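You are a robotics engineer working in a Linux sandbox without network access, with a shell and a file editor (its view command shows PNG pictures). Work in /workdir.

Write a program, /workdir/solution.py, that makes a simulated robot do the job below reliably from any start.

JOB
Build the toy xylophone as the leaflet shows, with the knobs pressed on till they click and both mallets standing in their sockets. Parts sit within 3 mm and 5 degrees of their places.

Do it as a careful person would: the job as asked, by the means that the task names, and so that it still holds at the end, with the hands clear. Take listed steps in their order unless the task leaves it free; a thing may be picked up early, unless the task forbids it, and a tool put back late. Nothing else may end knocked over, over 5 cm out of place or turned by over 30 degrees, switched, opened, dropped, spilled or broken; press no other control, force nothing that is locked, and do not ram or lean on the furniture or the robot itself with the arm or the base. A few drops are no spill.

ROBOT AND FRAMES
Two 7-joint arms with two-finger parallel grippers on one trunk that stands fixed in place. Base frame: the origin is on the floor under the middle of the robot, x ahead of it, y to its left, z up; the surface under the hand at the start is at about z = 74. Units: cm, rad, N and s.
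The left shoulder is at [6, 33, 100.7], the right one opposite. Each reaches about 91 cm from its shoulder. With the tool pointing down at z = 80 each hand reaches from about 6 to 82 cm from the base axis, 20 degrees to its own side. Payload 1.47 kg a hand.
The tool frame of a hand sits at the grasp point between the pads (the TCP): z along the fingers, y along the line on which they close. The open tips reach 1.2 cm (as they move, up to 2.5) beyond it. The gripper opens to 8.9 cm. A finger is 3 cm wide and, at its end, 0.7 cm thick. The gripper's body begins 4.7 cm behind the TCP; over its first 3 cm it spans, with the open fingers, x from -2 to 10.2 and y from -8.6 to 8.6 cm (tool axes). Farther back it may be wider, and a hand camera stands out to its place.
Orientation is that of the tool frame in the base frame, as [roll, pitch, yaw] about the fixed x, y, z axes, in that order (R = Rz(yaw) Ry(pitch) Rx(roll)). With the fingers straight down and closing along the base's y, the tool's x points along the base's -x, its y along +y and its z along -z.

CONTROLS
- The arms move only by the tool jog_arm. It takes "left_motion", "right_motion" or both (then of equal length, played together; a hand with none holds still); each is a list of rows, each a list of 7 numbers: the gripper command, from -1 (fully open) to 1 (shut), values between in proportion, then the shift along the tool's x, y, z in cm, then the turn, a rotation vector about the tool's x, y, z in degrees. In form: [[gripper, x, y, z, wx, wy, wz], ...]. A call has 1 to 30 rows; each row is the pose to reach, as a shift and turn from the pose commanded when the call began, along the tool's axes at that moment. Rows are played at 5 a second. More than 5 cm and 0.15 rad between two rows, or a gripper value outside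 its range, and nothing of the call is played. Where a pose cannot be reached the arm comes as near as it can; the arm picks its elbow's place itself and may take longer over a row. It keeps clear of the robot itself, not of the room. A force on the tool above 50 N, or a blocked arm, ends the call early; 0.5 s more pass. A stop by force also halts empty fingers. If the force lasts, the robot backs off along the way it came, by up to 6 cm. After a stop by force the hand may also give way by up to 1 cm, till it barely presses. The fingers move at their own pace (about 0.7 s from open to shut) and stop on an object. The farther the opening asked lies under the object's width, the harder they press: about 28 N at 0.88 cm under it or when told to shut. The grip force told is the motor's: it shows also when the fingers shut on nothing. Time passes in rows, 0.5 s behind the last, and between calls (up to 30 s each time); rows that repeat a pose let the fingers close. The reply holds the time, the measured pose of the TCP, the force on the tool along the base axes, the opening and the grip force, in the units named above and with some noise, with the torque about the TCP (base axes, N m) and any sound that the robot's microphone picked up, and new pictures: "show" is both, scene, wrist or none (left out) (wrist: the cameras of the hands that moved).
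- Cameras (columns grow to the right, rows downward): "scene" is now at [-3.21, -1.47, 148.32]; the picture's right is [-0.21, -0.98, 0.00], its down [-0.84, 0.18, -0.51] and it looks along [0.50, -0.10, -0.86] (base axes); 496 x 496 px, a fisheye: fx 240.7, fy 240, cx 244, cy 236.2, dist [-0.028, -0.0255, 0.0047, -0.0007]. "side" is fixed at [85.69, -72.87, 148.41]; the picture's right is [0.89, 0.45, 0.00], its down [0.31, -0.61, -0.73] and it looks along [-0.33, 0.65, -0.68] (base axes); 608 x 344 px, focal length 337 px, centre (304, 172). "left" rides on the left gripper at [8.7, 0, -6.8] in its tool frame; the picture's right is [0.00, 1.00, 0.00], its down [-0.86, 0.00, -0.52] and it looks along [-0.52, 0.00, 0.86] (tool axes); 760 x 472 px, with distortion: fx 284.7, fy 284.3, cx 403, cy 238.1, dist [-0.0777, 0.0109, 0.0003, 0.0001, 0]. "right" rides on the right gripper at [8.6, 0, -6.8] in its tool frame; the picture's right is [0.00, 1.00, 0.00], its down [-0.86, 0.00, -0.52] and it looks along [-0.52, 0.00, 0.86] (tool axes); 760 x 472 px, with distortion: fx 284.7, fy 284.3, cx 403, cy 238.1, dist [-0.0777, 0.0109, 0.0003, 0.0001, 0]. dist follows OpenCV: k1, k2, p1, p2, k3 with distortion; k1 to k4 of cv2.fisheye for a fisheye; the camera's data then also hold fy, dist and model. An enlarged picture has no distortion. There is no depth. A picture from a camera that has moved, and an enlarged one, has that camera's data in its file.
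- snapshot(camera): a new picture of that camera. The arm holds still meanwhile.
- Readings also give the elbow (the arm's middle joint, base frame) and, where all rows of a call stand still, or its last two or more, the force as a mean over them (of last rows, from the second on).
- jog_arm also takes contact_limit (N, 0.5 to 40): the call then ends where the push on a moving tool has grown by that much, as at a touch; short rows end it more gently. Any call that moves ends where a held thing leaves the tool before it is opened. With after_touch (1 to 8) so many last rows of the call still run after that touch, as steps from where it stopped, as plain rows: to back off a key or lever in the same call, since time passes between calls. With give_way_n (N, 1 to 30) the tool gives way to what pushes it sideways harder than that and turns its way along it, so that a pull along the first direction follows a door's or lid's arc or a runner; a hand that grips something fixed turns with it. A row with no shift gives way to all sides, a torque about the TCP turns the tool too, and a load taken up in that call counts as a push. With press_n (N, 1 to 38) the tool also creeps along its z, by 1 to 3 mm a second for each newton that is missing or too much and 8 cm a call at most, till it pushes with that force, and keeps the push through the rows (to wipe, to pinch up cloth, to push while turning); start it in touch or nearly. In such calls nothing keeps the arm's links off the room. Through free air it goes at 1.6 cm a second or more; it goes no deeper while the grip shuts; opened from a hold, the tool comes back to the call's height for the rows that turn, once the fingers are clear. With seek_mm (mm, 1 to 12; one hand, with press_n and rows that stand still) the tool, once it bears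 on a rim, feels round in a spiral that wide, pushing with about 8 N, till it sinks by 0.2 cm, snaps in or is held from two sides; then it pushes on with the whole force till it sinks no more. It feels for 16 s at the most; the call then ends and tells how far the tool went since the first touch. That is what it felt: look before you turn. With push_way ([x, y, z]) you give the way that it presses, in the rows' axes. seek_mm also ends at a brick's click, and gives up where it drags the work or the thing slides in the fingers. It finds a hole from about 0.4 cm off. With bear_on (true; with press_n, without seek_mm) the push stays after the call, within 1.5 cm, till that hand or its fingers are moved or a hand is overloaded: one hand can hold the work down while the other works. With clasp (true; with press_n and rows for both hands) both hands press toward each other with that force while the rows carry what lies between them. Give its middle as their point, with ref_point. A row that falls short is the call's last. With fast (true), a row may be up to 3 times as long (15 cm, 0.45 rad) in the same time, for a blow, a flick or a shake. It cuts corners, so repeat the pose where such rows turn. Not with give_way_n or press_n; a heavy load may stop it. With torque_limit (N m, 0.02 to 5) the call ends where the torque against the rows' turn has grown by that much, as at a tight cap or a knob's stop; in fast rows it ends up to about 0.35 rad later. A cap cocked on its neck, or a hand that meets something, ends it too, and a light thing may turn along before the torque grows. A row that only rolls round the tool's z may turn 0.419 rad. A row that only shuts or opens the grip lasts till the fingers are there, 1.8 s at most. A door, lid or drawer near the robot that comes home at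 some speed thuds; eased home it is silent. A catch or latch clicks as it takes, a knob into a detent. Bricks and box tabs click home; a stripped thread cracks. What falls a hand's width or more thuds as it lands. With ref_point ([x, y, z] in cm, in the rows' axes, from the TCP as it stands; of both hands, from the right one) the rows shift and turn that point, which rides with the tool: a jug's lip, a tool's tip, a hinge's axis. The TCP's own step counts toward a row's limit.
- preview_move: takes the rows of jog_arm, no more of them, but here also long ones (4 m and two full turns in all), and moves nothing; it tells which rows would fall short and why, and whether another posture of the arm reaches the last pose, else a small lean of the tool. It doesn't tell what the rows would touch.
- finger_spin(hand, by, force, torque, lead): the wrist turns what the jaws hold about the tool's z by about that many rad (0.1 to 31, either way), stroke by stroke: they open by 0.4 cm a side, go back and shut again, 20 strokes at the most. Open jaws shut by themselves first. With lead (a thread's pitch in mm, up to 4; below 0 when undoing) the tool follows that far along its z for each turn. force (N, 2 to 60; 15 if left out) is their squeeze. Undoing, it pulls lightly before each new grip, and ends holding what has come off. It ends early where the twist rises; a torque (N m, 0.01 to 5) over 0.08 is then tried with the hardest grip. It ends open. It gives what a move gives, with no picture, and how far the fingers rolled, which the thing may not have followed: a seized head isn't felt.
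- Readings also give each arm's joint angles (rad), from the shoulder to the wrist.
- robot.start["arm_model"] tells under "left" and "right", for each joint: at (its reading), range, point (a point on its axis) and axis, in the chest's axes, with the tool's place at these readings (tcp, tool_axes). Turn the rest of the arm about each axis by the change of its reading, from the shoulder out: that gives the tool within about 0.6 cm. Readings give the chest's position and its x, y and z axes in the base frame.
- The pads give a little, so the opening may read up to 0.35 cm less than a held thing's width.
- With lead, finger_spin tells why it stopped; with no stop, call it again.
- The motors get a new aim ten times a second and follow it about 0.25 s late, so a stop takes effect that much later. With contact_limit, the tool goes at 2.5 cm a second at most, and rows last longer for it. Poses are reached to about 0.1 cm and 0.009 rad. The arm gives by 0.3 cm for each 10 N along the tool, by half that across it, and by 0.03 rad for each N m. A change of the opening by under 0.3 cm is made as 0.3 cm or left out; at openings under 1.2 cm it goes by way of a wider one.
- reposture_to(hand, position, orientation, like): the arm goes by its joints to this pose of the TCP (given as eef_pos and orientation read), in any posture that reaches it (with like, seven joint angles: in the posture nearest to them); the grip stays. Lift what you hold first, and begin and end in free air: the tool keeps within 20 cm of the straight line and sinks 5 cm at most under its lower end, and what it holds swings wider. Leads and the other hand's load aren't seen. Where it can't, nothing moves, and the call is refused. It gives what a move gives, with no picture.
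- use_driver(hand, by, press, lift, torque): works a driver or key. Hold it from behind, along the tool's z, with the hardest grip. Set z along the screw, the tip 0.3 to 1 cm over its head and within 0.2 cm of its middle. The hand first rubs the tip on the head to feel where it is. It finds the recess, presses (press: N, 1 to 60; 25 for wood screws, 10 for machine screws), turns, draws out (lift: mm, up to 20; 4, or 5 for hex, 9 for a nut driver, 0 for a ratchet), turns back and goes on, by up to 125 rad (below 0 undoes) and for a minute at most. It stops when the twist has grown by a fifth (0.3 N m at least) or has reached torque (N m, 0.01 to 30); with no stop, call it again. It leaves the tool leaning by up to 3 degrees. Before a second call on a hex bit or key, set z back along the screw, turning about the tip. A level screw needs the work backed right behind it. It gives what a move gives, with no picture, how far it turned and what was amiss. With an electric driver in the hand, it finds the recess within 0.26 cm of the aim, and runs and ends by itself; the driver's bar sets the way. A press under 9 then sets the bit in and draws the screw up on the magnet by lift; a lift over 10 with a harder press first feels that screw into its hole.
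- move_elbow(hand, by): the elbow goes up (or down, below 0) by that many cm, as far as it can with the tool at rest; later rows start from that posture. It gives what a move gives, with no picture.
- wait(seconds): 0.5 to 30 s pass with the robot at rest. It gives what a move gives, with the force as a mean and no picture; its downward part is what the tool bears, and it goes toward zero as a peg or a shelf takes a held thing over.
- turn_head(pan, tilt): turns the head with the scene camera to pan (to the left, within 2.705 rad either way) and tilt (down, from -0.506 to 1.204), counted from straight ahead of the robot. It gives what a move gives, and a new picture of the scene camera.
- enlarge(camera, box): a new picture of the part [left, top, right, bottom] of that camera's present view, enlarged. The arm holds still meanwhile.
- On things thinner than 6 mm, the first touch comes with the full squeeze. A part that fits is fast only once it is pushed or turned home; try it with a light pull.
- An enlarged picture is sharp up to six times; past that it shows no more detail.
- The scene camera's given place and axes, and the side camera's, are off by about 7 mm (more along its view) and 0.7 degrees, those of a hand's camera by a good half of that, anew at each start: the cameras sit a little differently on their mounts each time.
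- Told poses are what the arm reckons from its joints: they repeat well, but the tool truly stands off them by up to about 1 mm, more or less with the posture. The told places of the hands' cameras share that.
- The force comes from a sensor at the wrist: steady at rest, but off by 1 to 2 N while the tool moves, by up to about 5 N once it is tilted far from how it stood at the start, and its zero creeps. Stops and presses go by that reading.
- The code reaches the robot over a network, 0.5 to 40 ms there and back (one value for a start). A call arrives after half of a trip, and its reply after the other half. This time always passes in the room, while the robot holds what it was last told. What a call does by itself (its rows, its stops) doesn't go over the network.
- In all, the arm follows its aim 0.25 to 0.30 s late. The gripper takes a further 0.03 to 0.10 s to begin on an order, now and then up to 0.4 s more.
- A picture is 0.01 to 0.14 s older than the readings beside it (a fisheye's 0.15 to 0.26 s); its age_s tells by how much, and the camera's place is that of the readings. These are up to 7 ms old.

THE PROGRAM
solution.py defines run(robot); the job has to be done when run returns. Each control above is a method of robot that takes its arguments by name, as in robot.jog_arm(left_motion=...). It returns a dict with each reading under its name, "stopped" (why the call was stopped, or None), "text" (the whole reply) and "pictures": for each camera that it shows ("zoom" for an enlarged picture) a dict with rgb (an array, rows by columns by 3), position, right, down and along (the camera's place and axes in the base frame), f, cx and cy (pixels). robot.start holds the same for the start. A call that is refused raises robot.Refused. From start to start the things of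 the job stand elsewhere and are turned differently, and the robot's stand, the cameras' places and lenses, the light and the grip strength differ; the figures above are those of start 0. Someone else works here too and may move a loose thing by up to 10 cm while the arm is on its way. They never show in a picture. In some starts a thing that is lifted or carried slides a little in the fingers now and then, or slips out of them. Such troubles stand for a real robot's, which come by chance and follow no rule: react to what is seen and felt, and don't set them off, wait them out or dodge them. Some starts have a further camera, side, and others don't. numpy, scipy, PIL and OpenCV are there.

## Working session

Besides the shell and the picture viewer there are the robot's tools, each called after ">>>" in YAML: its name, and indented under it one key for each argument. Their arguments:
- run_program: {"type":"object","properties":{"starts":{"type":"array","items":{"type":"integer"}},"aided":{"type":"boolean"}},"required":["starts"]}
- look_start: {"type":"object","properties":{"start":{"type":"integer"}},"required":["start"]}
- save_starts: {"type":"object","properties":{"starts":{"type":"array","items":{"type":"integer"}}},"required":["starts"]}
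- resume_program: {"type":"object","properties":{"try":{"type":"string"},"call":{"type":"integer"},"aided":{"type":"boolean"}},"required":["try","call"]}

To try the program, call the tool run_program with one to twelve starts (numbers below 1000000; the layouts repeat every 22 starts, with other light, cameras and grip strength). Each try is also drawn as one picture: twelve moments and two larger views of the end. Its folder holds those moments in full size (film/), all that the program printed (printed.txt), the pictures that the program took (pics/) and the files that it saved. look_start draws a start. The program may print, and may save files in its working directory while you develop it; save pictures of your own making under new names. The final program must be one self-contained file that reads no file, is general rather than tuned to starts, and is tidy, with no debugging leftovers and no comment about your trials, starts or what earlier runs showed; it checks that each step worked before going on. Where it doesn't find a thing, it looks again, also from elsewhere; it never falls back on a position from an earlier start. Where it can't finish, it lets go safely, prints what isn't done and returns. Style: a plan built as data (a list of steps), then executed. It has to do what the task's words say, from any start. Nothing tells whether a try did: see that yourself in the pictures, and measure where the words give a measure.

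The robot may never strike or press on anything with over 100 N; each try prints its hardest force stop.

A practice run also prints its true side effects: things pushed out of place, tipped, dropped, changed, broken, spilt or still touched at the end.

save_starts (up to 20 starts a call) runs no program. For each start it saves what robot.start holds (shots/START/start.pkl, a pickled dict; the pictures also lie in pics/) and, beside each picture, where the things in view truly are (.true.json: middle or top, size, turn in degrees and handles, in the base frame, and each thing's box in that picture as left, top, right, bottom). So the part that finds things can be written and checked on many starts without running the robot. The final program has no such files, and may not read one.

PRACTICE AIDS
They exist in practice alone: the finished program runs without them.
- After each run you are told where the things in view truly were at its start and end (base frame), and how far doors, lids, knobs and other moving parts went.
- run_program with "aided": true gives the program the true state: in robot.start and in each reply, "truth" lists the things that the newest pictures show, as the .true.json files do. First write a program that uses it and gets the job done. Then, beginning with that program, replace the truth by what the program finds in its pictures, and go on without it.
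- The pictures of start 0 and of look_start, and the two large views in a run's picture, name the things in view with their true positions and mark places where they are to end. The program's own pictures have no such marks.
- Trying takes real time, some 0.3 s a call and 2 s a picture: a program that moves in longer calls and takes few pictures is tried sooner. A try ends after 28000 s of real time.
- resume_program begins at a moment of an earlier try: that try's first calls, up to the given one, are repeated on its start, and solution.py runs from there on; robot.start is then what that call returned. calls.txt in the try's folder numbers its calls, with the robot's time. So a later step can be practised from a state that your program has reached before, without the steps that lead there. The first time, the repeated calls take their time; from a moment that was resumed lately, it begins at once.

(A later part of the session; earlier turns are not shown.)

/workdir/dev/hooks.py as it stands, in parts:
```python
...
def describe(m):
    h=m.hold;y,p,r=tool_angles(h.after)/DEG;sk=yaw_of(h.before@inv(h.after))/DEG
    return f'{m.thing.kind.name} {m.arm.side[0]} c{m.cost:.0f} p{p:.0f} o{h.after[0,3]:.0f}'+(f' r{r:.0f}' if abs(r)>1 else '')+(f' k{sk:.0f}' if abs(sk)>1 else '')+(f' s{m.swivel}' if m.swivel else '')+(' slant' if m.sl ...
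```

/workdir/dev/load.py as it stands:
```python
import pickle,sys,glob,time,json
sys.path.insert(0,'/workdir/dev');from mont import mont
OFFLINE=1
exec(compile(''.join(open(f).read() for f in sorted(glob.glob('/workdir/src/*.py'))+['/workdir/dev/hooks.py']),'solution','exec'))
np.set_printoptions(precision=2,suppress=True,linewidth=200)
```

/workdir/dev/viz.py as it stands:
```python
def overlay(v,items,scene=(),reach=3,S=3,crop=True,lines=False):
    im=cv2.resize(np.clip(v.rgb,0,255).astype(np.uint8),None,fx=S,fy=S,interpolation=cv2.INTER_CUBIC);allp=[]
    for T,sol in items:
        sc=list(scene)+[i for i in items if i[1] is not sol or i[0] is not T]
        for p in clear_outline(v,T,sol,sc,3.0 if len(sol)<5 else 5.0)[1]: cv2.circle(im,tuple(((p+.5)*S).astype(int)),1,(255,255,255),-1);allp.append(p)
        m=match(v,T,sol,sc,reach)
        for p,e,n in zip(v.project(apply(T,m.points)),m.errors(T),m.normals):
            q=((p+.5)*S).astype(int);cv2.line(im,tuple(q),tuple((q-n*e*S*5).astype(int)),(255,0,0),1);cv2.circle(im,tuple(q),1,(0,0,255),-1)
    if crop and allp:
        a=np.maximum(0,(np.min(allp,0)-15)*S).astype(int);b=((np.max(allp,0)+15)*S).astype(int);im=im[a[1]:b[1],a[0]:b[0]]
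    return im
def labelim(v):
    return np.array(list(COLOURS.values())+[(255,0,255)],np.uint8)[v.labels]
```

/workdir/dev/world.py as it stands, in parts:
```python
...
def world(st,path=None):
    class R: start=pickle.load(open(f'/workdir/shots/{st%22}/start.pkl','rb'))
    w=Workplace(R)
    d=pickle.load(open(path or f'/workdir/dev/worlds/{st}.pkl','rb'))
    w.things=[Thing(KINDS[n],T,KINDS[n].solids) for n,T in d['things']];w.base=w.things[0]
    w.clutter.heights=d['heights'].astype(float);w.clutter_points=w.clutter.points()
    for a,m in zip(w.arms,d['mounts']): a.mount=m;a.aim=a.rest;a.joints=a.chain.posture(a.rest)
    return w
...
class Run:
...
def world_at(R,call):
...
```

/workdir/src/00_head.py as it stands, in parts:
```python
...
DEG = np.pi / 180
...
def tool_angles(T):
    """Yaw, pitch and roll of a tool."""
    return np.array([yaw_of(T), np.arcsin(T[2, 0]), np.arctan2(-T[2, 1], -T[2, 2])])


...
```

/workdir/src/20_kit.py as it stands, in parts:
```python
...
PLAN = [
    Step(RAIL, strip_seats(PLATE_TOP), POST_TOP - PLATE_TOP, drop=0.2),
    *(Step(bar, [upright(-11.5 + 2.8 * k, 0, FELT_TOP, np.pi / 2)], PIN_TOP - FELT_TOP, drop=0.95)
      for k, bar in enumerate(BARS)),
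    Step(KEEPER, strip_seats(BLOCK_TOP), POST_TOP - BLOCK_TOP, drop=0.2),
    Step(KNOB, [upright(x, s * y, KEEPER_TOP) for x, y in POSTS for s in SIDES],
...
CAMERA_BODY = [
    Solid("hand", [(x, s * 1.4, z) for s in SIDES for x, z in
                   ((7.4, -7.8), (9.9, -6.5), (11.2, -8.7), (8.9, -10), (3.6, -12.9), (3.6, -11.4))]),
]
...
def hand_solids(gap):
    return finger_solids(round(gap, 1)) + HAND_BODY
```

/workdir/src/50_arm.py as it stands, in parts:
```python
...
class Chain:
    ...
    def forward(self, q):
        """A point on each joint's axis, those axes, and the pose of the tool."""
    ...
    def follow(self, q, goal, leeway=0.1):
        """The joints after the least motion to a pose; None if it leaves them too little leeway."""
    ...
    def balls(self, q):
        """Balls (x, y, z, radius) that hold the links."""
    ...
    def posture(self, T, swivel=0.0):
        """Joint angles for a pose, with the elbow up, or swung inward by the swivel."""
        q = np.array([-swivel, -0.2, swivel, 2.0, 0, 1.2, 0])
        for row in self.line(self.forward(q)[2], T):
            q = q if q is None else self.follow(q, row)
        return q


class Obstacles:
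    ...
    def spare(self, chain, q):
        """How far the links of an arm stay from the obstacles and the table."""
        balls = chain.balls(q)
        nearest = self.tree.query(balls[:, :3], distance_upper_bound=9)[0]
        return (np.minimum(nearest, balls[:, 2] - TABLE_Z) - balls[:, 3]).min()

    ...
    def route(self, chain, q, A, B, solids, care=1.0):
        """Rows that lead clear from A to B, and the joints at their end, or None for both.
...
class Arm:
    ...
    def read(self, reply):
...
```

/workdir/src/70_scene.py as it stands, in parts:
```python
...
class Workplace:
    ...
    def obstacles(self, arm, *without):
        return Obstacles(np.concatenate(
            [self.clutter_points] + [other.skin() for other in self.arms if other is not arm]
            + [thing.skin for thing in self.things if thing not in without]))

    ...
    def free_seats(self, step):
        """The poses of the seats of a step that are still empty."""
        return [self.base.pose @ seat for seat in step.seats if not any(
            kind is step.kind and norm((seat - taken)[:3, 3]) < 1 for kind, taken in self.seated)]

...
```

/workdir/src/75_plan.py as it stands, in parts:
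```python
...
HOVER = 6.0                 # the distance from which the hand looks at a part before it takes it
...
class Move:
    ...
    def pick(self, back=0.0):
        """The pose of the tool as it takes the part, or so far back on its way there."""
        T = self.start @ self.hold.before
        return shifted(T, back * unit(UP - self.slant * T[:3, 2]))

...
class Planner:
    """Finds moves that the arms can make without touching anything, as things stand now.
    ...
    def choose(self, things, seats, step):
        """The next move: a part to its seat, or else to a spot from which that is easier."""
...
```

>>> run_program:
  starts: [79,92,93,94,96,97,98,100,103,105,106,108]

```text
start 79: the program ran to its end; ended at 773 s after 421 calls; force stops 0; side effects: none; picture: runs/020_start79/film.png
truly, at the start (base frame, cm): xylophone base middle [57.1, 8.3, 77.2], turned -91.0 degrees; brown rail middle [68.3, 24.6, 75.5], turned -96.0 degrees; brown rail middle [68.9, -8.0, 75.5], turned -98.0 degrees; red bar middle [53.9, 34.2, 74.5], turned -95.0 degrees; orange bar middle [44.9, -22.4, 74.5], turned -18.0 degrees; yellow bar middle [59.5, 52.6, 74.5], turned 146.0 degrees; green bar middle [53.9, 29.2, 74.5], turned -89.0 degrees; teal bar middle [65.7, -30.9, 74.5], turned 58.0 degrees; blue bar middle [57.1, -14.0, 74.5], turned -81.0 degrees; purple bar middle [58.8, 40.6, 74.5], turned -73.0 degrees; pink bar middle [58.5, -22.8, 74.5], turned -88.0 degrees; white keeper strip middle [75.0, 24.1, 74.5], turned -96.0 degrees; white keeper strip middle [74.6, -10.8, 74.5], turned -91.0 degrees; mallet middle [82.3, -25.5, 82.0], turned 66.0 degrees; mallet middle [87.4, -27.8, 82.0], turned 66.0 degrees; black knob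 middle [69.2, 42.2, 74.8], turned -4.0 degrees
truly, at the end (base frame, cm): xylophone base middle [57.2, 8.2, 77.2], turned -91.0 degrees; brown rail middle [60.7, 9.9, 77.1], turned 85.0 degrees; brown rail middle [53.7, 10.0, 77.1], turned -87.0 degrees; red bar middle [57.5, 19.7, 77.4], turned -91.0 degrees; orange bar middle [57.4, 16.9, 77.4], turned 89.0 degrees; yellow bar middle [57.3, 14.1, 77.4], turned 88.0 degrees; green bar middle [57.2, 11.3, 77.4], turned -91.0 degrees; teal bar middle [57.2, 8.5, 77.4], turned 89.0 degrees; blue bar middle [57.2, 5.8, 77.4], turned -91.0 degrees; purple bar middle [57.1, 2.9, 77.4], turned -91.0 degrees; pink bar middle [57.0, 0.1, 77.4], turned -91.0 degrees; white keeper strip middle [60.6, 9.9, 79.0], turned 85.0 degrees; white keeper strip middle [53.7, 10.1, 79.0], turned 93.0 degrees; mallet middle [58.9, -6.7, 83.1], turned 21.0 degrees; mallet middle [55.0, -6.4, 83.1], turned 63.0 degrees; black knob middle [54.3, -2.8, 80.4], turned 177.0 degrees
The xylophone is built.

start 92: the program ran to its end; ended at 893 s after 485 calls; force stops 0; side effects: none; picture: runs/020_start92/film.png
truly, at the start (base frame, cm): xylophone base middle [56.7, 1.4, 77.2], turned -89.0 degrees; brown rail middle [69.2, 18.1, 75.5], turned -86.0 degrees; brown rail middle [68.4, -16.4, 75.5], turned -98.0 degrees; red bar middle [57.0, 28.8, 74.5], turned -93.0 degrees; orange bar middle [49.9, -34.7, 74.5], turned -111.0 degrees; yellow bar middle [54.4, 49.1, 74.5], turned 141.0 degrees; green bar middle [52.6, 22.3, 74.5], turned 80.0 degrees; teal bar middle [65.0, -37.8, 74.5], turned -110.0 degrees; blue bar middle [56.5, -18.4, 74.5], turned -91.0 degrees; purple bar middle [83.2, 46.0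, 74.5], turned 71.0 degrees; pink bar middle [51.0, -26.9, 74.5], turned -93.0 degrees; white keeper strip middle [74.5, 22.9, 74.5], turned -86.0 degrees; white keeper strip middle [74.2, -13.0, 74.5], turned -86.0 degrees; mallet middle [78.1, -32.1, 82.0], turned 94.0 degrees; mallet middle [83.7, -31.8, 82.0], turned 94.0 degrees; black knob middle [89.9, 28.3, 74.8], turned 87.0 degrees
truly, at the end (base frame, cm): xylophone base middle [56.7, 1.4, 77.2], turned -89.0 degrees; brown rail middle [60.2, 3.2, 77.1], turned -93.0 degrees; brown rail middle [53.2, 3.0, 77.1], turned -85.0 degrees; red bar middle [56.5, 13.0, 77.4], turned -89.0 degrees; orange bar middle [56.6, 10.2, 77.4], turned -89.0 degrees; yellow bar middle [56.6, 7.3, 77.4], turned 91.0 degrees; green bar middle [56.6, 4.6, 77.4], turned 91.0 degrees; teal bar middle [56.8, 1.8, 77.4], turned -88.0 degrees; blue bar middle [56.8, -1.1, 77.4], turned -89.0 degrees; purple bar middle [56.8, -3.8, 77.4], turned 91.0 degrees; pink bar middle [56.9, -6.6, 77.4], turned -89.0 degrees; white keeper strip middle [60.1, 3.2, 79.0], turned 87.0 degrees; white keeper strip middle [53.2, 3.1, 79.0], turned 95.0 degrees; mallet middle [59.0, -13.0, 83.1], turned 53.0 degrees; mallet middle [55.3, -13.3, 83.1], turned 106.0 degrees; black knob middle [59.5, -9.6, 80.4], turned -100.0 degrees
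The xylophone is built.

start 93: the program ran to its end; ended at 903 s after 476 calls; force stops 0; side effects: none; picture: runs/020_start93/film.png
truly, at the start (base frame, cm): xylophone base middle [46.2, 1.0, 77.2], turned -33.0 degrees; brown rail middle [70.4, 18.7, 75.5], turned -92.0 degrees; brown rail middle [69.4, -15.5, 75.5], turned -90.0 degrees; red bar middle [56.6, 29.9, 74.5], turned -87.0 degrees; orange bar middle [83.5, -32.9, 74.5], turned 46.0 degrees; yellow bar middle [50.4, 39.3, 74.5], turned -97.0 degrees; green bar middle [55.1, 21.2, 74.5], turned -107.0 degrees; teal bar middle [40.8, -26.6, 74.5], turned 38.0 degrees; blue bar middle [56.6, -18.2, 74.5], turned -89.0 degrees; purple bar middle [49.3, 48.3, 74.5], turned 75.0 degrees; pink bar middle [58.2, -29.6, 74.5], turned 115.0 degrees; white keeper strip middle [76.4, 22.1, 74.5], turned -91.0 degrees; white keeper strip middle [74.3, -10.5, 74.5], turned -90.0 degrees; mallet middle [59.2, -37.4, 82.0], turned 66.0 degrees; mallet middle [64.4, -39.7, 82.0], turned 66.0 degrees; black knob middle [85.8, 38.4, 74.8], turned 138.0 degrees
truly, at the end (base frame, cm): xylophone base middle [46.2, 1.0, 77.2], turned -33.0 degrees; brown rail middle [46.7, 4.8, 77.1], turned -37.0 degrees; brown rail middle [42.9, -1.1, 77.1], turned 151.0 degrees; red bar middle [36.5, 7.2, 77.4], turned 147.0 degrees; orange bar middle [38.9, 5.6, 77.4], turned 147.0 degrees; yellow bar middle [41.2, 4.2, 77.4], turned 147.0 degrees; green bar middle [43.6, 2.6, 77.4], turned 147.0 degrees; teal bar middle [46.0, 1.0, 77.4], turned 147.0 degrees; blue bar middle [48.3, -0.5, 77.4], turned -33.0 degrees; purple bar middle [50.7, -1.9, 77.4], turned -33.0 degrees; pink bar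 middle [53.0, -3.4, 77.4], turned 147.0 degrees; white keeper strip middle [46.6, 4.8, 79.0], turned 143.0 degrees; white keeper strip middle [42.9, -1.1, 79.0], turned -29.0 degrees; mallet middle [57.6, -8.8, 83.1], turned 118.0 degrees; mallet middle [59.8, -5.3, 83.1], turned 42.0 degrees; black knob middle [31.6, 5.2, 80.4], turned 44.0 degrees
Setback: the knob is not where it was.
The xylophone is built.

start 94: the program ran to its end; ended at 1303 s after 636 calls; force stops 0; side effects: none; picture: runs/020_start94/film.png
truly, at the start (base frame, cm): xylophone base middle [53.6, -7.9, 77.2], turned -87.0 degrees; brown rail middle [69.4, 7.0, 75.5], turned -91.0 degrees; brown rail middle [77.3, -9.4, 75.5], turned -89.0 degrees; red bar middle [52.1, 18.6, 74.5], turned -97.0 degrees; orange bar middle [64.7, -53.4, 74.5], turned -88.0 degrees; yellow bar middle [47.8, 30.1, 74.5], turned -86.0 degrees; green bar middle [46.4, 12.9, 74.5], turned -97.0 degrees; teal bar middle [39.6, -38.7, 74.5], turned -97.0 degrees; blue bar middle [54.8, -31.0, 74.5], turned -65.0 degrees; purple bar middle [60.8, 42.5, 74.5], turned -83.0 degrees; pink bar middle [76.3, -46.1, 74.5], turned 105.0 degrees; white keeper strip middle [74.0, 8.5, 74.5], turned -90.0 degrees; white keeper strip middle [64.6, -10.7, 74.5], turned 90.0 degrees; mallet middle [67.0, -34.2, 82.0], turned 114.0 degrees; mallet middle [72.1, -31.9, 82.0], turned 114.0 degrees; black knob middle [69.3, 30.6, 74.8], turned -102.0 degrees
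truly, at the end (base frame, cm): xylophone base middle [53.5, -7.9, 77.2], turned -87.0 degrees; brown rail middle [57.0, -6.0, 77.1], turned -91.0 degrees; brown rail middle [50.0, -6.3, 77.1], turned -83.0 degrees; red bar middle [53.1, 3.6, 77.4], turned -88.0 degrees; orange bar middle [53.2, 0.9, 77.4], turned -87.0 degrees; yellow bar middle [53.4, -2.0, 77.4], turned -87.0 degrees; green bar middle [53.5, -4.8, 77.4], turned -88.0 degrees; teal bar middle [53.6, -7.5, 77.4], turned -88.0 degrees; blue bar middle [53.7, -10.3, 77.4], turned -88.0 degrees; purple bar middle [53.8, -13.2, 77.4], turned -88.0 degrees; pink bar middle [54.0, -15.9, 77.4], turned 92.0 degrees; white keeper strip middle [50.0, -6.3, 79.0], turned -84.0 degrees; white keeper strip middle [56.9, -6.0, 79.0], turned 89.0 degrees; mallet middle [56.1, -22.2, 83.1], turned 109.0 degrees; mallet middle [52.4, -22.5, 83.1], turned -164.0 degrees; black knob middle [51.4, -19.1, 80.4], turned 178.0 degrees
Setback: the left arm was stopped: stopped in row 13 (left hand): the arm was blocked (forearm on something outside); the commanded pose is now the measured one.
Setback: the left arm was stopped: stopped in row 11 (left hand): the arm was blocked (forearm on something outside); the commanded pose is now the measured one.
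Setback: the keeper strip is not in the fingers as it should be.
The xylophone is built.

start 96: the program ran to its end; ended at 858 s after 491 calls; force stops 0; side effects: none; picture: runs/020_start96/film.png
truly, at the start (base frame, cm): xylophone base middle [45.4, 0.3, 77.2], turned 2.0 degrees; brown rail middle [69.3, 40.4, 75.5], turned -179.0 degrees; brown rail middle [65.6, -18.3, 75.5], turned 93.0 degrees; red bar middle [54.9, 23.4, 74.5], turned -95.0 degrees; orange bar middle [49.3, -38.3, 74.5], turned -90.0 degrees; yellow bar middle [60.2, 28.6, 74.5], turned -95.0 degrees; green bar middle [47.0, 18.3, 74.5], turned -90.0 degrees; teal bar middle [51.6, -48.3, 74.5], turned 89.0 degrees; blue bar middle [55.2, -17.6, 74.5], turned -88.0 degrees; purple bar middle [42.3, 33.0, 74.5], turned 180.0 degrees; pink bar middle [52.4, -31.4, 74.5], turned -125.0 degrees; white keeper strip middle [74.0, 13.5, 74.5], turned -90.0 degrees; white keeper strip middle [72.8, -17.0, 74.5], turned -94.0 degrees; mallet middle [68.4, -37.0, 82.0], turned 75.0 degrees; mallet middle [73.8, -38.4, 82.0], turned 75.0 degrees; black knob middle [67.8, 7.8, 74.8], turned -73.0 degrees
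truly, at the end (base frame, cm): xylophone base middle [45.5, 0.3, 77.2], turned 3.0 degrees; brown rail middle [43.6, 3.7, 77.1], turned 179.0 degrees; brown rail middle [43.9, -3.2, 77.1], turned 7.0 degrees; red bar middle [34.1, -0.2, 77.4], turned -178.0 degrees; orange bar middle [36.8, -0.1, 77.4], turned 2.0 degrees; yellow bar middle [39.6, 0.0, 77.4], turned -177.0 degrees; green bar middle [42.4, 0.1, 77.4], turned -178.0 degrees; teal bar middle [45.2, 0.2, 77.4], turned -179.0 degrees; blue bar middle [47.9, 0.3, 77.4], turned 3.0 degrees; purple bar middle [50.8, 0.6, 77.4], turned 3.0 degrees; pink bar middle [53.6, 0.6, 77.4], turned 2.0 degrees; white keeper strip middle [43.6, 3.6, 79.0], turned 179.0 degrees; white keeper strip middle [43.9, -3.2, 79.0], turned -173.0 degrees; mallet middle [60.1, -1.2, 83.1], turned 82.0 degrees; mallet middle [59.9, 2.8, 83.1], turned -155.0 degrees; black knob middle [56.4, 3.4, 80.4], turned -115.0 degrees
The xylophone is built.

start 97: the program ran to its end; ended at 1699 s after 653 calls; force stops 0; side effects: none; picture: runs/020_start97/film.png
truly, at the start (base frame, cm): xylophone base middle [48.3, -3.1, 77.2], turned -74.0 degrees; brown rail middle [68.1, 14.5, 75.5], turned -88.0 degrees; brown rail middle [67.2, -22.5, 75.5], turned -90.0 degrees; red bar middle [56.1, 23.2, 74.5], turned -85.0 degrees; orange bar middle [53.0, -32.4, 74.5], turned -52.0 degrees; yellow bar middle [45.6, 35.3, 74.5], turned -34.0 degrees; green bar middle [55.4, 17.9, 74.5], turned -92.0 degrees; teal bar middle [62.3, -47.7, 74.5], turned 91.0 degrees; blue bar middle [56.5, -24.0, 74.5], turned -90.0 degrees; purple bar middle [58.0, 49.6, 74.5], turned -34.0 degrees; pink bar middle [63.1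, -1.3, 74.5], turned -10.0 degrees; white keeper strip middle [72.8, 12.8, 74.5], turned -95.0 degrees; white keeper strip middle [90.0, -32.4, 74.5], turned -78.0 degrees; mallet middle [68.4, -40.7, 82.0], turned 89.0 degrees; mallet middle [74.0, -40.8, 82.0], turned 89.0 degrees; black knob middle [82.0, 29.3, 74.8], turned 136.0 degrees
truly, at the end (base frame, cm): xylophone base middle [48.3, -3.1, 77.2], turned -74.0 degrees; brown rail middle [44.5, -2.4, 77.1], turned -70.0 degrees; brown rail middle [51.1, -0.5, 77.1], turned -78.0 degrees; red bar middle [45.1, 8.0, 77.4], turned -73.0 degrees; orange bar middle [45.8, 5.3, 77.4], turned -74.0 degrees; yellow bar middle [46.6, 2.7, 77.4], turned -74.0 degrees; green bar middle [47.4, 0.0, 77.4], turned -73.0 degrees; teal bar middle [48.2, -2.8, 77.4], turned 106.0 degrees; blue bar middle [48.9, -5.4, 77.4], turned -74.0 degrees; purple bar middle [49.7, -8.1, 77.4], turned -74.0 degrees; pink bar middle [50.4, -10.8, 77.4], turned 106.0 degrees; white keeper strip middle [51.1, -0.5, 79.0], turned 102.0 degrees; white keeper strip middle [93.0, -30.1, 74.5], turned -54.0 degrees; mallet middle [68.4, -40.7, 82.0], turned 89.0 degrees; mallet middle [74.0, -40.8, 82.0], turned 89.0 degrees; black knob middle [82.0, 29.3, 74.8], turned 136.0 degrees
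Setback: the purple bar is not in the fingers as it should be.
Setback: the fingers did not get hold of the keeper strip.
Setback: no keeper strip was found within reach.
Setback: no keeper strip was found within reach.
Setback: no keeper strip was found within reach.
Setback: no keeper strip was found within reach.
Setback: no keeper strip was found within reach.
Setback: no keeper strip was found within reach.
Setback: no keeper strip was found within reach.
Setback: no keeper strip was found within reach.
Setback: no keeper strip was found within reach.
Setback: no keeper strip was found within reach.
Setback: no keeper strip was found within reach.
Setback: no keeper strip was found within reach.
Setback: no keeper strip was found within reach.
Setback: no keeper strip was found within reach.
Stopped: no keeper strip could be fitted. Not fitted: keeper strip, knob, mallet

start 98: the program ran to its end; ended at 1194 s after 599 calls; force stops 0; side effects: none; picture: runs/020_start98/film.png
truly, at the start (base frame, cm): xylophone base middle [47.1, 7.0, 77.2], turned -156.0 degrees; brown rail middle [68.9, 21.5, 75.5], turned -91.0 degrees; brown rail middle [69.5, -8.1, 75.5], turned -93.0 degrees; red bar middle [36.4, 26.5, 74.5], turned -84.0 degrees; orange bar middle [42.2, -25.7, 74.5], turned -97.0 degrees; yellow bar middle [53.4, 27.9, 74.5], turned 107.0 degrees; green bar middle [81.5, 39.5, 74.5], turned 148.0 degrees; teal bar middle [56.9, -36.4, 74.5], turned 114.0 degrees; blue bar middle [86.3, -27.1, 74.5], turned 153.0 degrees; purple bar middle [36.7, 38.9, 74.5], turned -28.0 degrees; pink bar middle [46.6, -15.6, 74.5], turned -93.0 degrees; white keeper strip middle [73.7, 24.7, 74.5], turned -90.0 degrees; white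 keeper strip middle [73.3, -9.7, 74.5], turned -89.0 degrees; mallet middle [70.3, -30.9, 82.0], turned 83.0 degrees; mallet middle [75.9, -31.6, 82.0], turned 83.0 degrees; black knob middle [51.2, 48.0, 74.8], turned -103.0 degrees
truly, at the end (base frame, cm): xylophone base middle [47.2, 7.1, 77.2], turned -156.0 degrees; brown rail middle [47.3, 11.0, 77.1], turned 29.0 degrees; brown rail middle [50.2, 4.7, 77.1], turned 21.0 degrees; red bar middle [57.7, 11.9, 77.4], turned -155.0 degrees; orange bar middle [55.1, 10.7, 77.4], turned 24.0 degrees; yellow bar middle [52.6, 9.6, 77.4], turned 24.0 degrees; green bar middle [50.0, 8.5, 77.4], turned 24.0 degrees; teal bar middle [47.4, 7.2, 77.4], turned -155.0 degrees; blue bar middle [45.0, 6.0, 77.4], turned 25.0 degrees; purple bar middle [42.4, 4.9, 77.4], turned -156.0 degrees; pink bar middle [39.8, 3.7, 77.4], turned -156.0 degrees; white keeper strip middle [47.3, 11.0, 79.0], turned 28.0 degrees; white keeper strip middle [50.1, 4.6, 79.0], turned 20.0 degrees; mallet middle [34.8, -0.7, 83.1], turned 97.0 degrees; mallet middle [32.7, 2.9, 83.1], turned 178.0 degrees; black knob middle [62.2, 9.1, 80.4], turned 122.0 degrees
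Setback: the fingers did not get hold of the blue bar.
Setback: the left arm was stopped: stopped in row 11 (left hand): the held thing left the tool; the commanded pose is now the measured one.
The xylophone is built.

start 100: the program ran to its end; ended at 801 s after 430 calls; force stops 0; side effects: none; picture: runs/020_start100/film.png
truly, at the start (base frame, cm): xylophone base middle [44.6, -5.0, 77.2], turned 143.0 degrees; brown rail middle [65.4, 11.9, 75.5], turned -92.0 degrees; brown rail middle [70.8, -16.4, 75.5], turned -89.0 degrees; red bar middle [87.6, 30.5, 74.5], turned 37.0 degrees; orange bar middle [83.5, -35.7, 74.5], turned 57.0 degrees; yellow bar middle [62.7, 44.2, 74.5], turned 109.0 degrees; green bar middle [39.7, 38.8, 74.5], turned -16.0 degrees; teal bar middle [54.8, -43.1, 74.5], turned -76.0 degrees; blue bar middle [54.5, -24.1, 74.5], turned -82.0 degrees; purple bar middle [42.6, 23.5, 74.5], turned -155.0 degrees; pink bar middle [39.1, -24.5, 74.5], turned -81.0 degrees; white keeper strip middle [71.7, 13.4, 74.5], turned -79.0 degrees; white keeper strip middle [74.0, -18.5, 74.5], turned -90.0 degrees; mallet middle [67.4, -38.3, 82.0], turned 98.0 degrees; mallet middle [73.0, -37.5, 82.0], turned 98.0 degrees; black knob middle [64.5, 30.3, 74.8], turned 143.0 degrees
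truly, at the end (base frame, cm): xylophone base middle [44.6, -5.0, 77.2], turned 143.0 degrees; brown rail middle [48.1, -3.2, 77.1], turned -33.0 degrees; brown rail middle [43.9, -8.8, 77.1], turned 139.0 degrees; red bar middle [53.8, -11.9, 77.4], turned -36.0 degrees; orange bar middle [51.6, -10.2, 77.4], turned 143.0 degrees; yellow bar middle [49.4, -8.6, 77.4], turned -37.0 degrees; green bar middle [47.1, -6.8, 77.4], turned 143.0 degrees; teal bar middle [44.9, -5.2, 77.4], turned -37.0 degrees; blue bar middle [42.7, -3.5, 77.4], turned -37.0 degrees; purple bar middle [40.5, -1.8, 77.4], turned 143.0 degrees; pink bar middle [38.2, -0.2, 77.4], turned -37.0 degrees; white keeper strip middle [48.0, -3.2, 79.0], turned -33.0 degrees; white keeper strip middle [43.9, -8.8, 79.0], turned -41.0 degrees; mallet middle [31.7, 2.5, 83.1], turned 162.0 degrees; mallet middle [34.3, 5.5, 83.1], turned -173.0 degrees; black knob middle [34.2, -0.4, 80.4], turned 25.0 degrees
The xylophone is built.

start 103: the program ran to its end; ended at 968 s after 510 calls; force stops 0; side effects: none; picture: runs/020_start103/film.png
truly, at the start (base frame, cm): xylophone base middle [46.6, -4.1, 77.2], turned -149.0 degrees; brown rail middle [77.4, 10.9, 75.5], turned 92.0 degrees; brown rail middle [68.5, -4.1, 75.5], turned -88.0 degrees; red bar middle [63.8, 18.3, 74.5], turned -121.0 degrees; orange bar middle [50.6, -32.6, 74.5], turned -91.0 degrees; yellow bar middle [70.2, 33.2, 74.5], turned -102.0 degrees; green bar middle [53.1, 43.7, 74.5], turned 75.0 degrees; teal bar middle [35.5, -38.5, 74.5], turned -91.0 degrees; blue bar middle [54.1, -22.7, 74.5], turned -94.0 degrees; purple bar middle [41.5, 24.2, 74.5], turned 73.0 degrees;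 pink bar middle [82.0, -44.2, 74.5], turned -148.0 degrees; white keeper strip middle [73.8, 13.0, 74.5], turned -90.0 degrees; white keeper strip middle [74.6, -18.5, 74.5], turned -91.0 degrees; mallet middle [68.7, -42.0, 82.0], turned 62.0 degrees; mallet middle [73.6, -44.6, 82.0], turned 62.0 degrees; black knob middle [88.3, 41.4, 74.8], turned 127.0 degrees
truly, at the end (base frame, cm): xylophone base middle [46.6, -4.1, 77.2], turned -149.0 degrees; brown rail middle [46.2, -0.3, 77.1], turned -146.0 degrees; brown rail middle [49.8, -6.2, 77.1], turned -153.0 degrees; red bar middle [56.4, 1.7, 77.4], turned -149.0 degrees; orange bar middle [54.0, 0.3, 77.4], turned 30.0 degrees; yellow bar middle [51.6, -1.1, 77.4], turned -150.0 degrees; green bar middle [49.2, -2.6, 77.4], turned 30.0 degrees; teal bar middle [46.8, -4.0, 77.4], turned 30.0 degrees; blue bar middle [44.4, -5.4, 77.4], turned 31.0 degrees; purple bar middle [42.0, -6.8, 77.4], turned 31.0 degrees; pink bar middle [39.5, -8.2, 77.4], turned -149.0 degrees; white keeper strip middle [46.3, -0.2, 79.0], turned -145.0 degrees; white keeper strip middle [49.8, -6.2, 79.0], turned 27.0 degrees; mallet middle [35.1, -13.2, 83.1], turned 30.0 degrees; mallet middle [32.9, -9.6, 83.1], turned 150.0 degrees; black knob middle [35.7, -7.5, 80.4], turned 118.0 degrees
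Setback: the right arm was stopped: stopped in row 4 (right hand): the held thing left the tool; the commanded pose is now the measured one.
The xylophone is built.

start 105: the program ran to its end; ended at 774 s after 426 calls; force stops 0; side effects: none; picture: runs/020_start105/film.png
truly, at the start (base frame, cm): xylophone base middle [50.3, -3.0, 77.2], turned -83.0 degrees; brown rail middle [70.2, 14.0, 75.5], turned -87.0 degrees; brown rail middle [68.4, -21.0, 75.5], turned -91.0 degrees; red bar middle [56.5, 23.7, 74.5], turned -92.0 degrees; orange bar middle [50.9, -35.8, 74.5], turned -105.0 degrees; yellow bar middle [47.0, 33.5, 74.5], turned 15.0 degrees; green bar middle [45.3, 18.5, 74.5], turned -83.0 degrees; teal bar middle [47.5, -45.8, 74.5], turned -68.0 degrees; blue bar middle [51.9, -25.5, 74.5], turned 88.0 degrees; purple bar middle [60.1, 33.0, 74.5], turned -138.0 degrees; pink bar middle [79.6, -38.9, 74.5], turned -26.0 degrees; white keeper strip middle [74.5, 14.0, 74.5], turned -91.0 degrees; white keeper strip middle [73.0, -16.4, 74.5], turned -85.0 degrees; mallet middle [64.3, -43.0, 82.0], turned 104.0 degrees; mallet middle [69.7, -41.6, 82.0], turned 104.0 degrees; black knob middle [66.6, 52.8, 74.8], turned -166.0 degrees
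truly, at the end (base frame, cm): xylophone base middle [50.3, -3.0, 77.2], turned -83.0 degrees; brown rail middle [46.6, -1.7, 77.1], turned 101.0 degrees; brown rail middle [53.5, -0.9, 77.1], turned -87.0 degrees; red bar middle [48.9, 8.5, 77.4], turned -84.0 degrees; orange bar middle [49.2, 5.6, 77.4], turned -83.0 degrees; yellow bar middle [49.6, 2.9, 77.4], turned 97.0 degrees; green bar middle [49.8, 0.1, 77.4], turned -83.0 degrees; teal bar middle [50.3, -2.7, 77.4], turned -83.0 degrees; blue bar middle [50.6, -5.4, 77.4], turned 97.0 degrees; purple bar middle [50.9, -8.3, 77.4], turned -83.0 degrees; pink bar middle [51.3, -11.0, 77.4], turned -83.0 degrees; white keeper strip middle [46.6, -1.7, 79.0], turned 101.0 degrees; white keeper strip middle [53.5, -0.9, 79.0], turned 93.0 degrees; mallet middle [54.2, -17.4, 83.1], turned 149.0 degrees; mallet middle [50.3, -17.7, 83.1], turned 121.0 degrees; black knob middle [49.1, -14.3, 80.4], turned 101.0 degrees
The xylophone is built.

start 106: the program ran to its end; ended at 846 s after 444 calls; force stops 0; side effects: none; picture: runs/020_start106/film.png
truly, at the start (base frame, cm): xylophone base middle [49.1, -11.7, 77.2], turned -176.0 degrees; brown rail middle [69.3, 12.4, 75.5], turned -84.0 degrees; brown rail middle [69.2, -18.5, 75.5], turned -92.0 degrees; red bar middle [51.9, 27.5, 74.5], turned -76.0 degrees; orange bar middle [42.2, -38.4, 74.5], turned -125.0 degrees; yellow bar middle [49.5, 40.3, 74.5], turned 79.0 degrees; green bar middle [54.1, 4.4, 74.5], turned -128.0 degrees; teal bar middle [45.3, -48.4, 74.5], turned -93.0 degrees; blue bar middle [86.2, -34.6, 74.5], turned 148.0 degrees; purple bar middle [69.5, 35.3, 74.5], turned 99.0 degrees; pink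 bar middle [54.5, -27.2, 74.5], turned 72.0 degrees; white keeper strip middle [76.4, 12.6, 74.5], turned -94.0 degrees; white keeper strip middle [74.6, -18.9, 74.5], turned -92.0 degrees; mallet middle [63.2, -38.3, 82.0], turned 75.0 degrees; mallet middle [68.6, -39.7, 82.0], turned 75.0 degrees; black knob middle [65.0, 45.4, 74.8], turned 96.0 degrees
truly, at the end (base frame, cm): xylophone base middle [49.1, -11.7, 77.2], turned -176.0 degrees; brown rail middle [50.5, -8.2, 77.1], turned 8.0 degrees; brown rail middle [51.0, -15.1, 77.1], turned 0.0 degrees; red bar middle [60.6, -11.0, 77.4], turned -176.0 degrees; orange bar middle [57.7, -11.2, 77.4], turned 4.0 degrees; yellow bar middle [54.9, -11.3, 77.4], turned 3.0 degrees; green bar middle [52.2, -11.6, 77.4], turned -176.0 degrees; teal bar middle [49.3, -11.7, 77.4], turned 4.0 degrees; blue bar middle [46.6, -11.9, 77.4], turned 4.0 degrees; purple bar middle [43.8, -12.1, 77.4], turned 4.0 degrees; pink bar middle [40.9, -12.3, 77.4], turned -176.0 degrees; white keeper strip middle [50.6, -8.2, 79.0], turned 8.0 degrees; white keeper strip middle [51.1, -15.0, 79.0], turned 0.0 degrees; mallet middle [34.6, -14.8, 83.1], turned -31.0 degrees; mallet middle [34.4, -10.5, 83.1], turned 160.0 degrees; black knob middle [37.9, -9.9, 80.4], turned -88.0 degrees
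The xylophone is built.

start 108: the program ran to its end; ended at 950 s after 483 calls; force stops 0; side effects: none; picture: runs/020_start108/film.png
truly, at the start (base frame, cm): xylophone base middle [46.2, -8.0, 77.2], turned -59.0 degrees; brown rail middle [67.9, 14.1, 75.5], turned -95.0 degrees; brown rail middle [65.8, -15.2, 75.5], turned -79.0 degrees; red bar middle [35.1, 18.8, 74.5], turned 153.0 degrees; orange bar middle [51.4, -40.2, 74.5], turned -87.0 degrees; yellow bar middle [62.3, 42.7, 74.5], turned -142.0 degrees; green bar middle [49.3, 26.0, 74.5], turned -59.0 degrees; teal bar middle [47.9, -50.7, 74.5], turned 97.0 degrees; blue bar middle [62.4, -46.4, 74.5], turned 175.0 degrees; purple bar middle [90.7, 19.8, 74.5], turned 27.0 degrees; pink bar middle [55.7, -33.9, 74.5], turned 111.0 degrees; white keeper strip middle [74.0, 10.8, 74.5], turned -88.0 degrees; white keeper strip middle [73.7, -27.4, 74.5], turned -95.0 degrees; mallet middle [68.2, -49.8, 82.0], turned 107.0 degrees; mallet middle [73.6, -48.2, 82.0], turned 107.0 degrees; black knob middle [49.0, 34.3, 74.8], turned 16.0 degrees
truly, at the end (base frame, cm): xylophone base middle [46.2, -8.0, 77.2], turned -59.0 degrees; brown rail middle [42.3, -8.3, 77.1], turned -55.0 degrees; brown rail middle [48.2, -4.8, 77.1], turned -63.0 degrees; red bar middle [40.2, 1.8, 77.4], turned 121.0 degrees; orange bar middle [41.7, -0.6, 77.4], turned -59.0 degrees; yellow bar middle [43.1, -3.0, 77.4], turned 122.0 degrees; green bar middle [44.5, -5.4, 77.4], turned -58.0 degrees; teal bar middle [46.0, -7.7, 77.4], turned 121.0 degrees; blue bar middle [47.4, -10.2, 77.4], turned -59.0 degrees; purple bar middle [48.9, -12.5, 77.4], turned 121.0 degrees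; pink bar middle [50.4, -14.9, 77.4], turned 121.0 degrees; white keeper strip middle [42.4, -8.4, 79.0], turned 125.0 degrees; white keeper strip middle [48.3, -4.8, 79.0], turned -63.0 degrees; mallet middle [52.2, -21.8, 83.1], turned 142.0 degrees; mallet middle [55.5, -19.5, 83.1], turned 134.0 degrees; black knob middle [42.3, 6.6, 80.4], turned 20.0 degrees
Setback: the left arm finds no clear way.
The xylophone is built.
```

```bash
cd /workdir; grep -n -B7 -A3 "blocked (fore.*leant" runs/020_start94/log.txt | cut -c1-330; echo ====; grep -n -B12 -A14 -m1 "did not get hold" runs/020_start97/log.txt | cut -c1-200; echo ===; grep -n -B8 -A6 -m1 "no clear way" runs/020_start108/log.txt | cut -c1-200
```

```text
115-[424|c206|s58]   base 0.88 [ 0.01 -0.03  0.02] 0.02
116-[424|c206|s58]  held 0.86 [ 0.08 -0.06  0.01 -0.01 -0.18  0.24] true 
117-[424|c206|s58]    misfit 0.08 height 2.23
118-[427|c208|s58]  lower 0.95
119-[430|c211|s59]   base 0.85 [-0.01  0.04  0.03] 0.02
120-[430|c211|s59]  seated 0.89 0.05 0.04 tilt 0.49 
121-[436|c213|s59] MOVE purple bar l c3 p40 o-1 slant 61,42 LAY >35,6
122:[463|c215|s59]   ! left stopped in row 13 (left hand): the arm was blocked (forearm on something outside); the commanded pose is now the measured one ['the left forearm leant on something, up to 47 N', 'hardest press of base, trunk or arm so far: 46 N', 'stops so far: 1'] [-0.1  0.9 -0.6]
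123-[463|c215|s59] TROUBLE the left arm was stopped: stopped in row 13 (left hand): the arm was blocked (forearm on something outside); the commanded pose is now the measured one
124-[468|c216|s59]   ! left  ['hardest press of base, trunk or arm so far: 46 N', 'stops so far: 1'] [ 0.2  0.7 -0.4]
125-[468|c216|s59]   joints off [-0.42 -0.46  0.32  2.07  0.14  1.51 -0.14] [-0.27 -0.44  0.2   2.07  0.09  1.5  -0.09]
--
155-[534|c242|s70]   ! left  ['hardest press of base, trunk or arm so far: 46 N', 'stops so far: 1'] [ 0.1  0.5 -0.1]
156-[537|c243|s71]   ! left  ['hardest press of base, trunk or arm so far: 46 N', 'stops so far: 1'] [ 0.1  0.6 -0.2]
157-[538|c244|s71]   ! left  ['hardest press of base, trunk or arm so far: 46 N', 'stops so far: 1'] [ 0.   0.9 -0.3]
158-[538|c244|s71]  study [60.76 42.55 74.36] merit 0.86 [60.76 42.57 74.5 ] tilt 0.0 yaw -172.44 tidy True 
159-[538|c244|s71] MOVE purple bar l c4 p50 o-1 s0.35 61,43 LAY >60,30
160-[567|c245|s71]   ! left  ['hardest press of base, trunk or arm so far: 46 N', 'stops so far: 1'] [ 0.3  0.5 -0.1]
161-[568|c246|s71]   ! left  ['hardest press of base, trunk or arm so far: 46 N', 'stops so far: 1'] [ 0.3  0.5 -0.2]
162:[573|c247|s71]   ! left stopped in row 11 (left hand): the arm was blocked (forearm on something outside); the commanded pose is now the measured one ['the left forearm leant on something, up to 130 N', 'hardest press of base, trunk or arm so far: 67 N', 'stops so far: 2'] [ 0.2  0.3 -0.1]
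163-[573|c247|s71] TROUBLE the left arm was stopped: stopped in row 11 (left hand): the arm was blocked (forearm on something outside); the commanded pose is now the measured one
164-[573|c247|s71]   swing left 1 [-1.19  0.3   1.21  2.52  0.8  -0.42 -0.89] [58.03 41.88 89.18]
165-[576|c248|s71]   ! left  ['hardest press of base, trunk or arm so far: 67 N', 'stops so far: 2'] [ 0.3  0.8 -0.4]
====
178-[608|c316|s92]  held 0.89 [-0.04 -0.08 -0.04  0.    0.68  0.2 ] true 
179-[608|c316|s92]    misfit 0.06 height 2.57
180-[610|c318|s93]   base 0.87 [ 0.    0.02 -0.04] 0.03
181-[610|c318|s93]  held 0.89 [-0.04 -0.08 -0.04  0.    0.71  0.21] true 
182-[610|c318|s93]    misfit 0.07 height 2.65
183-[615|c321|s93]  lower 0.2
184-[619|c324|s94]   base 0.86 [-0.04  0.01 -0.02] 0.04
185-[619|c324|s94]  seated 0.97 0.16 0.09 tilt 0.32 
186-[625|c326|s94] MOVE keeper strip r c14 p60 o-1 k36 90,-32 LAY >50,30
187-[662|c329|s95]  at pick 0.98 [-0.09 -0.07 -0.   -0.   -0.01 -0.23] [0.02 0.07] wide 0.98
188-[667|c332|s95]   ! right stopped in row 2 (right hand): the held thing left the tool; the commanded pose is now the measured one [] [-0.8 -0.2  0.3]
189-[667|c332|s95]  gap 0.0 [-0.8 -0.2  0.3]
190:[670|c334|s95] TROUBLE the fingers did not get hold of the keeper strip
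191-[717|c357|s105] stock [] base 0.91 [('keeper strip', array([ 93. , -30.1]))]
192-[717|c357|s105]  leads 0.94@[ 93. -30.  75.] 0.81@[ 94. -32.  75.] 0.56@[51. -1. 79.] 0.31@[ 98. -30.  83.] 0.14@[ 77. -64.  78.] 0.12@[ 77. -64.  78.] 0.06@[45. -2. 79.] 0.06@[58. 43. 78.]
193-[765|c367|s109]  study [ 93.   -30.07  74.5 ] merit 0.97 [ 92.97 -30.12  74.5 ] tilt 0.0 yaw 126.14 tidy True 
194-[765|c367|s109] TROUBLE no keeper strip was found within reach
195-[836|c389|s119] stock [] base 0.9 []
196-[836|c389|s119] TROUBLE no keeper strip was found within reach
197-[908|c411|s129] stock [] base 0.9 []
198-[908|c411|s129] TROUBLE no keeper strip was found within reach
199-[981|c433|s139] stock [] base 0.9 []
200-[981|c433|s139] TROUBLE no keeper strip was found within reach
201-[1053|c455|s149] stock [] base 0.92 []
202-[1053|c455|s149] TROUBLE no keeper strip was found within reach
203-[1124|c477|s159] stock [] base 0.91 []
204-[1124|c477|s159] TROUBLE no keeper strip was found within reach
===
110-[368|c182|s56]    misfit 0.03 height 2.24
111-[372|c184|s56]  lower 0.95
112-[376|c187|s57]   base 0.85 [ 0.01 -0.01 -0.07] 0.02
113-[376|c187|s57]  seated 0.93 0.06 0.03 tilt 0.27 
114-[380|c189|s57] MOVE purple bar l c9 p60 o-5 k12 91,20 LAY >65,6
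115-[388|c190|s57]   care 0.6
116-[395|c192|s58]  at pick 0.9 [-0.03 -0.07 -0.02  0.02  0.01  0.1 ] [0.02 0.02] wide 0.9
117-[401|c195|s58]  gap 2.41 [-1.  -0.1  0.2]
118:[402|c196|s58] TROUBLE the left arm finds no clear way
119-[411|c199|s58]   care 0.2
120-[432|c209|s63]   swing left 1 [ 0.64 -0.15  0.04  2.23 -0.52  0.7   1.01] [ 49.04   5.   101.77]
121-[458|c221|s68] stock [] base 0.92 []
122-[458|c221|s68]  leads 0.73@[91. 20. 75.] 0.73@[91. 20. 75.] 0.73@[91. 20. 75.] 0.21@[92. 20. 75.] 0.10@[ 49. -13.  77.] 0.04@[ 77. -25.  84.] -3.06@[ 80. -25.  78.] -4.40@[ 85. -10.  75.]
123-[495|c231|s72]  study [91.34 20.14 74.5 ] merit 0.86 [91.33 20.1  74.51] tilt 0.0 yaw 129.31 tidy True 
124-[495|c231|s72] MOVE purple bar l c7 p50 o-5 91,20 LAY >65,12
```

```bash
cd /workdir; sed -n 126,129p runs/020_start94/log.txt | cut -c1-200; sed -n 166,175p runs/020_start94/log.txt | grep -v "stops so far" | cut -c1-200; cat > /tmp/t1.py <<'E'
exec(open('/workdir/dev/world.py').read())
R=Run('020_start94')
for call,sw in ((213,0),(244,.35)):
    w=world_at(R,call)
    for a in w.arms: a.aim=a.rest;a.joints=a.chain.posture(a.rest)
    step=PLAN[7];th=[t for t in w.things if t.kind is step.kind]
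    if call==213: m=Planner(w).choose(th,w.free_seats(step),step);m0=m
    else: m=Planner(w,1,[m0]).choose(th,w.free_seats(step),step)
    print(describe(m),tool_angles(m.pick())/DEG)
    arm=m.arm;ob=w.obstacles(arm);q=arm.chain.posture(arm.rest,m.swivel)
    rows,end=ob.route(arm.chain,q,arm.rest,m.pick(HOVER),hand_solids(m.opening)+CAMERA_BODY)
    for k,T in enumerate(rows):
        q=arm.chain.follow(q,T)
        pts,axes,_=arm.chain.forward(q);J=np.r_[np.cross(axes,T[:3,3]-pts).T/100,axes.T]
        print(k+1,T[:3,3],q,'spare %.1f sv %.3f'%(ob.spare(arm.chain,q),np.linalg.svd(J)[1][-1]))
    print('actual',ob.spare(arm.chain,np.array([-1.19,0.3,1.21,2.52,0.8,-0.42,-0.89])))
P=w.clutter_points;P=P[(P[:,2]>110)&(P[:,1]>0)]
print([(x,float(P[np.abs(P[:,0]-x)<.3][:,1].min())) for x in (0,5,10,20,30,40,60)])
b=arm.chain.balls(np.array([-1.19,0.3,1.21,2.52,0.8,-0.42,-0.89]));print(b)
E
python3 /tmp/t1.py
```

```text
[469|c217|s59]   ! left  ['hardest press of base, trunk or arm so far: 46 N', 'stops so far: 1'] [ 0.   0.9 -0.4]
[470|c218|s59]   ! left  ['hardest press of base, trunk or arm so far: 46 N', 'stops so far: 1'] [-0.1  0.8 -0.4]
[473|c219|s60]   ! left  ['hardest press of base, trunk or arm so far: 46 N', 'stops so far: 1'] [-0.2  0.5 -0.2]
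[474|c220|s60]   ! left  ['hardest press of base, trunk or arm so far: 46 N', 'stops so far: 1'] [ 0.   0.5 -0.3]
[593|c257|s76]   swing left 1 [ 0.49 -0.48  0.12  2.52 -0.39  0.68  0.87] [ 43.04  12.   101.77]
purple bar l c3 p40 o-1 slant 61,42 LAY >35,6 [ 8.1 40.  -0. ]
1 [ 41.  33. 110.] [ 0.   -0.43  0.    2.07  0.    1.49  0.  ] spare 28.7 sv 0.185
2 [ 41.  33. 110.] [ 0.   -0.43  0.    2.07  0.    1.49  0.  ] spare 28.7 sv 0.185
3 [ 43.42  34.3  107.39] [-0.01 -0.44 -0.02  2.18 -0.01  1.3  -0.01] spare 28.7 sv 0.192
4 [ 45.85  35.6  104.78] [-0.03 -0.43 -0.03  2.28 -0.01  1.09 -0.01] spare 28.7 sv 0.198
5 [ 48.27  36.9  102.18] [-0.04 -0.4  -0.05  2.37 -0.02  0.87 -0.02] spare 3.8 sv 0.202
6 [50.69 38.2  99.57] [-0.05 -0.35 -0.07  2.45 -0.02  0.64 -0.03] spare 3.0 sv 0.203
7 [53.11 39.5  96.96] [-0.05 -0.26 -0.09  2.51 -0.01  0.4  -0.04] spare 2.2 sv 0.177
8 [55.54 40.8  94.35] [-0.04 -0.14 -0.12  2.54  0.04  0.15 -0.07] spare 1.7 sv 0.094
9 [57.96 42.1  91.75] [ 0.07  0.03 -0.11  2.48  0.75 -0.09 -0.68] spare 25.6 sv 0.016
10 [57.96 42.1  91.75] [ 0.07  0.03 -0.11  2.48  0.75 -0.09 -0.68] spare 25.6 sv 0.016
11 [57.96 42.1  88.75] [-0.15  0.16  0.17  2.26  1.82 -0.13 -1.72] spare 25.5 sv 0.015
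12 [57.96 42.1  85.75] [ 0.14  0.24 -0.19  2.18  2.29 -0.05 -2.18] spare 23.8 sv 0.045
13 [57.96 42.1  82.75] [ 0.26  0.32 -0.33  2.17  2.45  0.04 -2.32] spare 20.8 sv 0.071
14 [57.96 42.1  82.75] [ 0.26  0.32 -0.33  2.17  2.45  0.04 -2.32] spare 20.8 sv 0.071
actual -2.8606450903000193
purple bar l c4 p50 o-1 s0.35 61,43 LAY >60,30 [ 7.56 50.   -0.  ]
1 [ 41.  33. 110.] [-0.34 -0.44  0.26  2.07  0.11  1.5  -0.11] spare 28.6 sv 0.182
2 [ 41.  33. 110.] [-0.34 -0.44  0.26  2.07  0.11  1.5  -0.11] spare 28.6 sv 0.182
3 [ 43.36  34.18 107.  ] [-0.35 -0.46  0.25  2.2   0.13  1.28 -0.13] spare 28.6 sv 0.190
4 [ 45.73  35.36 104.  ] [-0.35 -0.46  0.25  2.32  0.15  1.06 -0.15] spare 28.6 sv 0.195
5 [ 48.09  36.55 101.  ] [-0.36 -0.43  0.24  2.43  0.17  0.81 -0.17] spare 28.7 sv 0.195
6 [50.46 37.73 97.99] [-0.35 -0.36  0.24  2.52  0.2   0.55 -0.19] spare 4.2 sv 0.186
7 [52.82 38.91 94.99] [-0.34 -0.25  0.23  2.58  0.25  0.27 -0.24] spare 3.9 sv 0.139
8 [55.19 40.09 91.99] [-0.18 -0.09  0.11  2.6   0.45 -0.02 -0.42] spare 27.2 sv 0.040
9 [57.55 41.27 88.99] [ 0.3   0.14 -0.33  2.22  2.36 -0.03 -2.27] spare 26.1 sv 0.043
10 [59.91 42.46 85.99] [ 0.44  0.28 -0.57  2.2   2.71  0.19 -2.59] spare 21.4 sv 0.098
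11 [59.91 42.46 85.99] [ 0.44  0.28 -0.57  2.2   2.71  0.19 -2.59] spare 21.4 sv 0.098
12 [59.91 42.46 82.99] [ 0.44  0.35 -0.57  2.22  2.75  0.27 -2.6 ] spare 18.3 sv 0.119
13 [59.91 42.46 82.99] [ 0.44  0.35 -0.57  2.22  2.75  0.27 -2.6 ] spare 18.3 sv 0.119
actual -3.3602909429179837
[(0, 50.5), (5, 50.5), (10, 50.5), (20, 50.5), (30, 50.5), (40, 50.5), (60, 51.0)]
[[  6.94  35.41 109.11   6.  ]
 [  7.9   37.83 117.51   6.  ]
 [  8.87  40.24 125.91   6.  ]
 [ 14.41  40.85 128.15   5.8 ]
 [ 14.44  48.06 126.08   5.8 ]
 [ 37.93  33.56 103.13   5.  ]
 [ 39.28  36.65 104.88   4.8 ]
 [ 39.93  39.64 107.35   5.  ]
 [ 42.72  40.02 104.5    4.6 ]
 [ 23.21  48.57 126.15   5.2 ]
 [ 24.88  46.78 123.56   5.2 ]
 [ 25.87  41.47 123.22   5.2 ]
 [ 27.87  38.55 120.34   5.2 ]
 [ 29.55  37.72 117.47   5.2 ]
 [ 30.91  37.17 114.33   4.4 ]
 [ 31.34  37.49 110.41   4.4 ]
 [ 31.15  38.38 105.95   4.4 ]
 [ 31.9   38.41 102.28   4.4 ]
 [ 33.57  37.58  99.41   4.4 ]]
```

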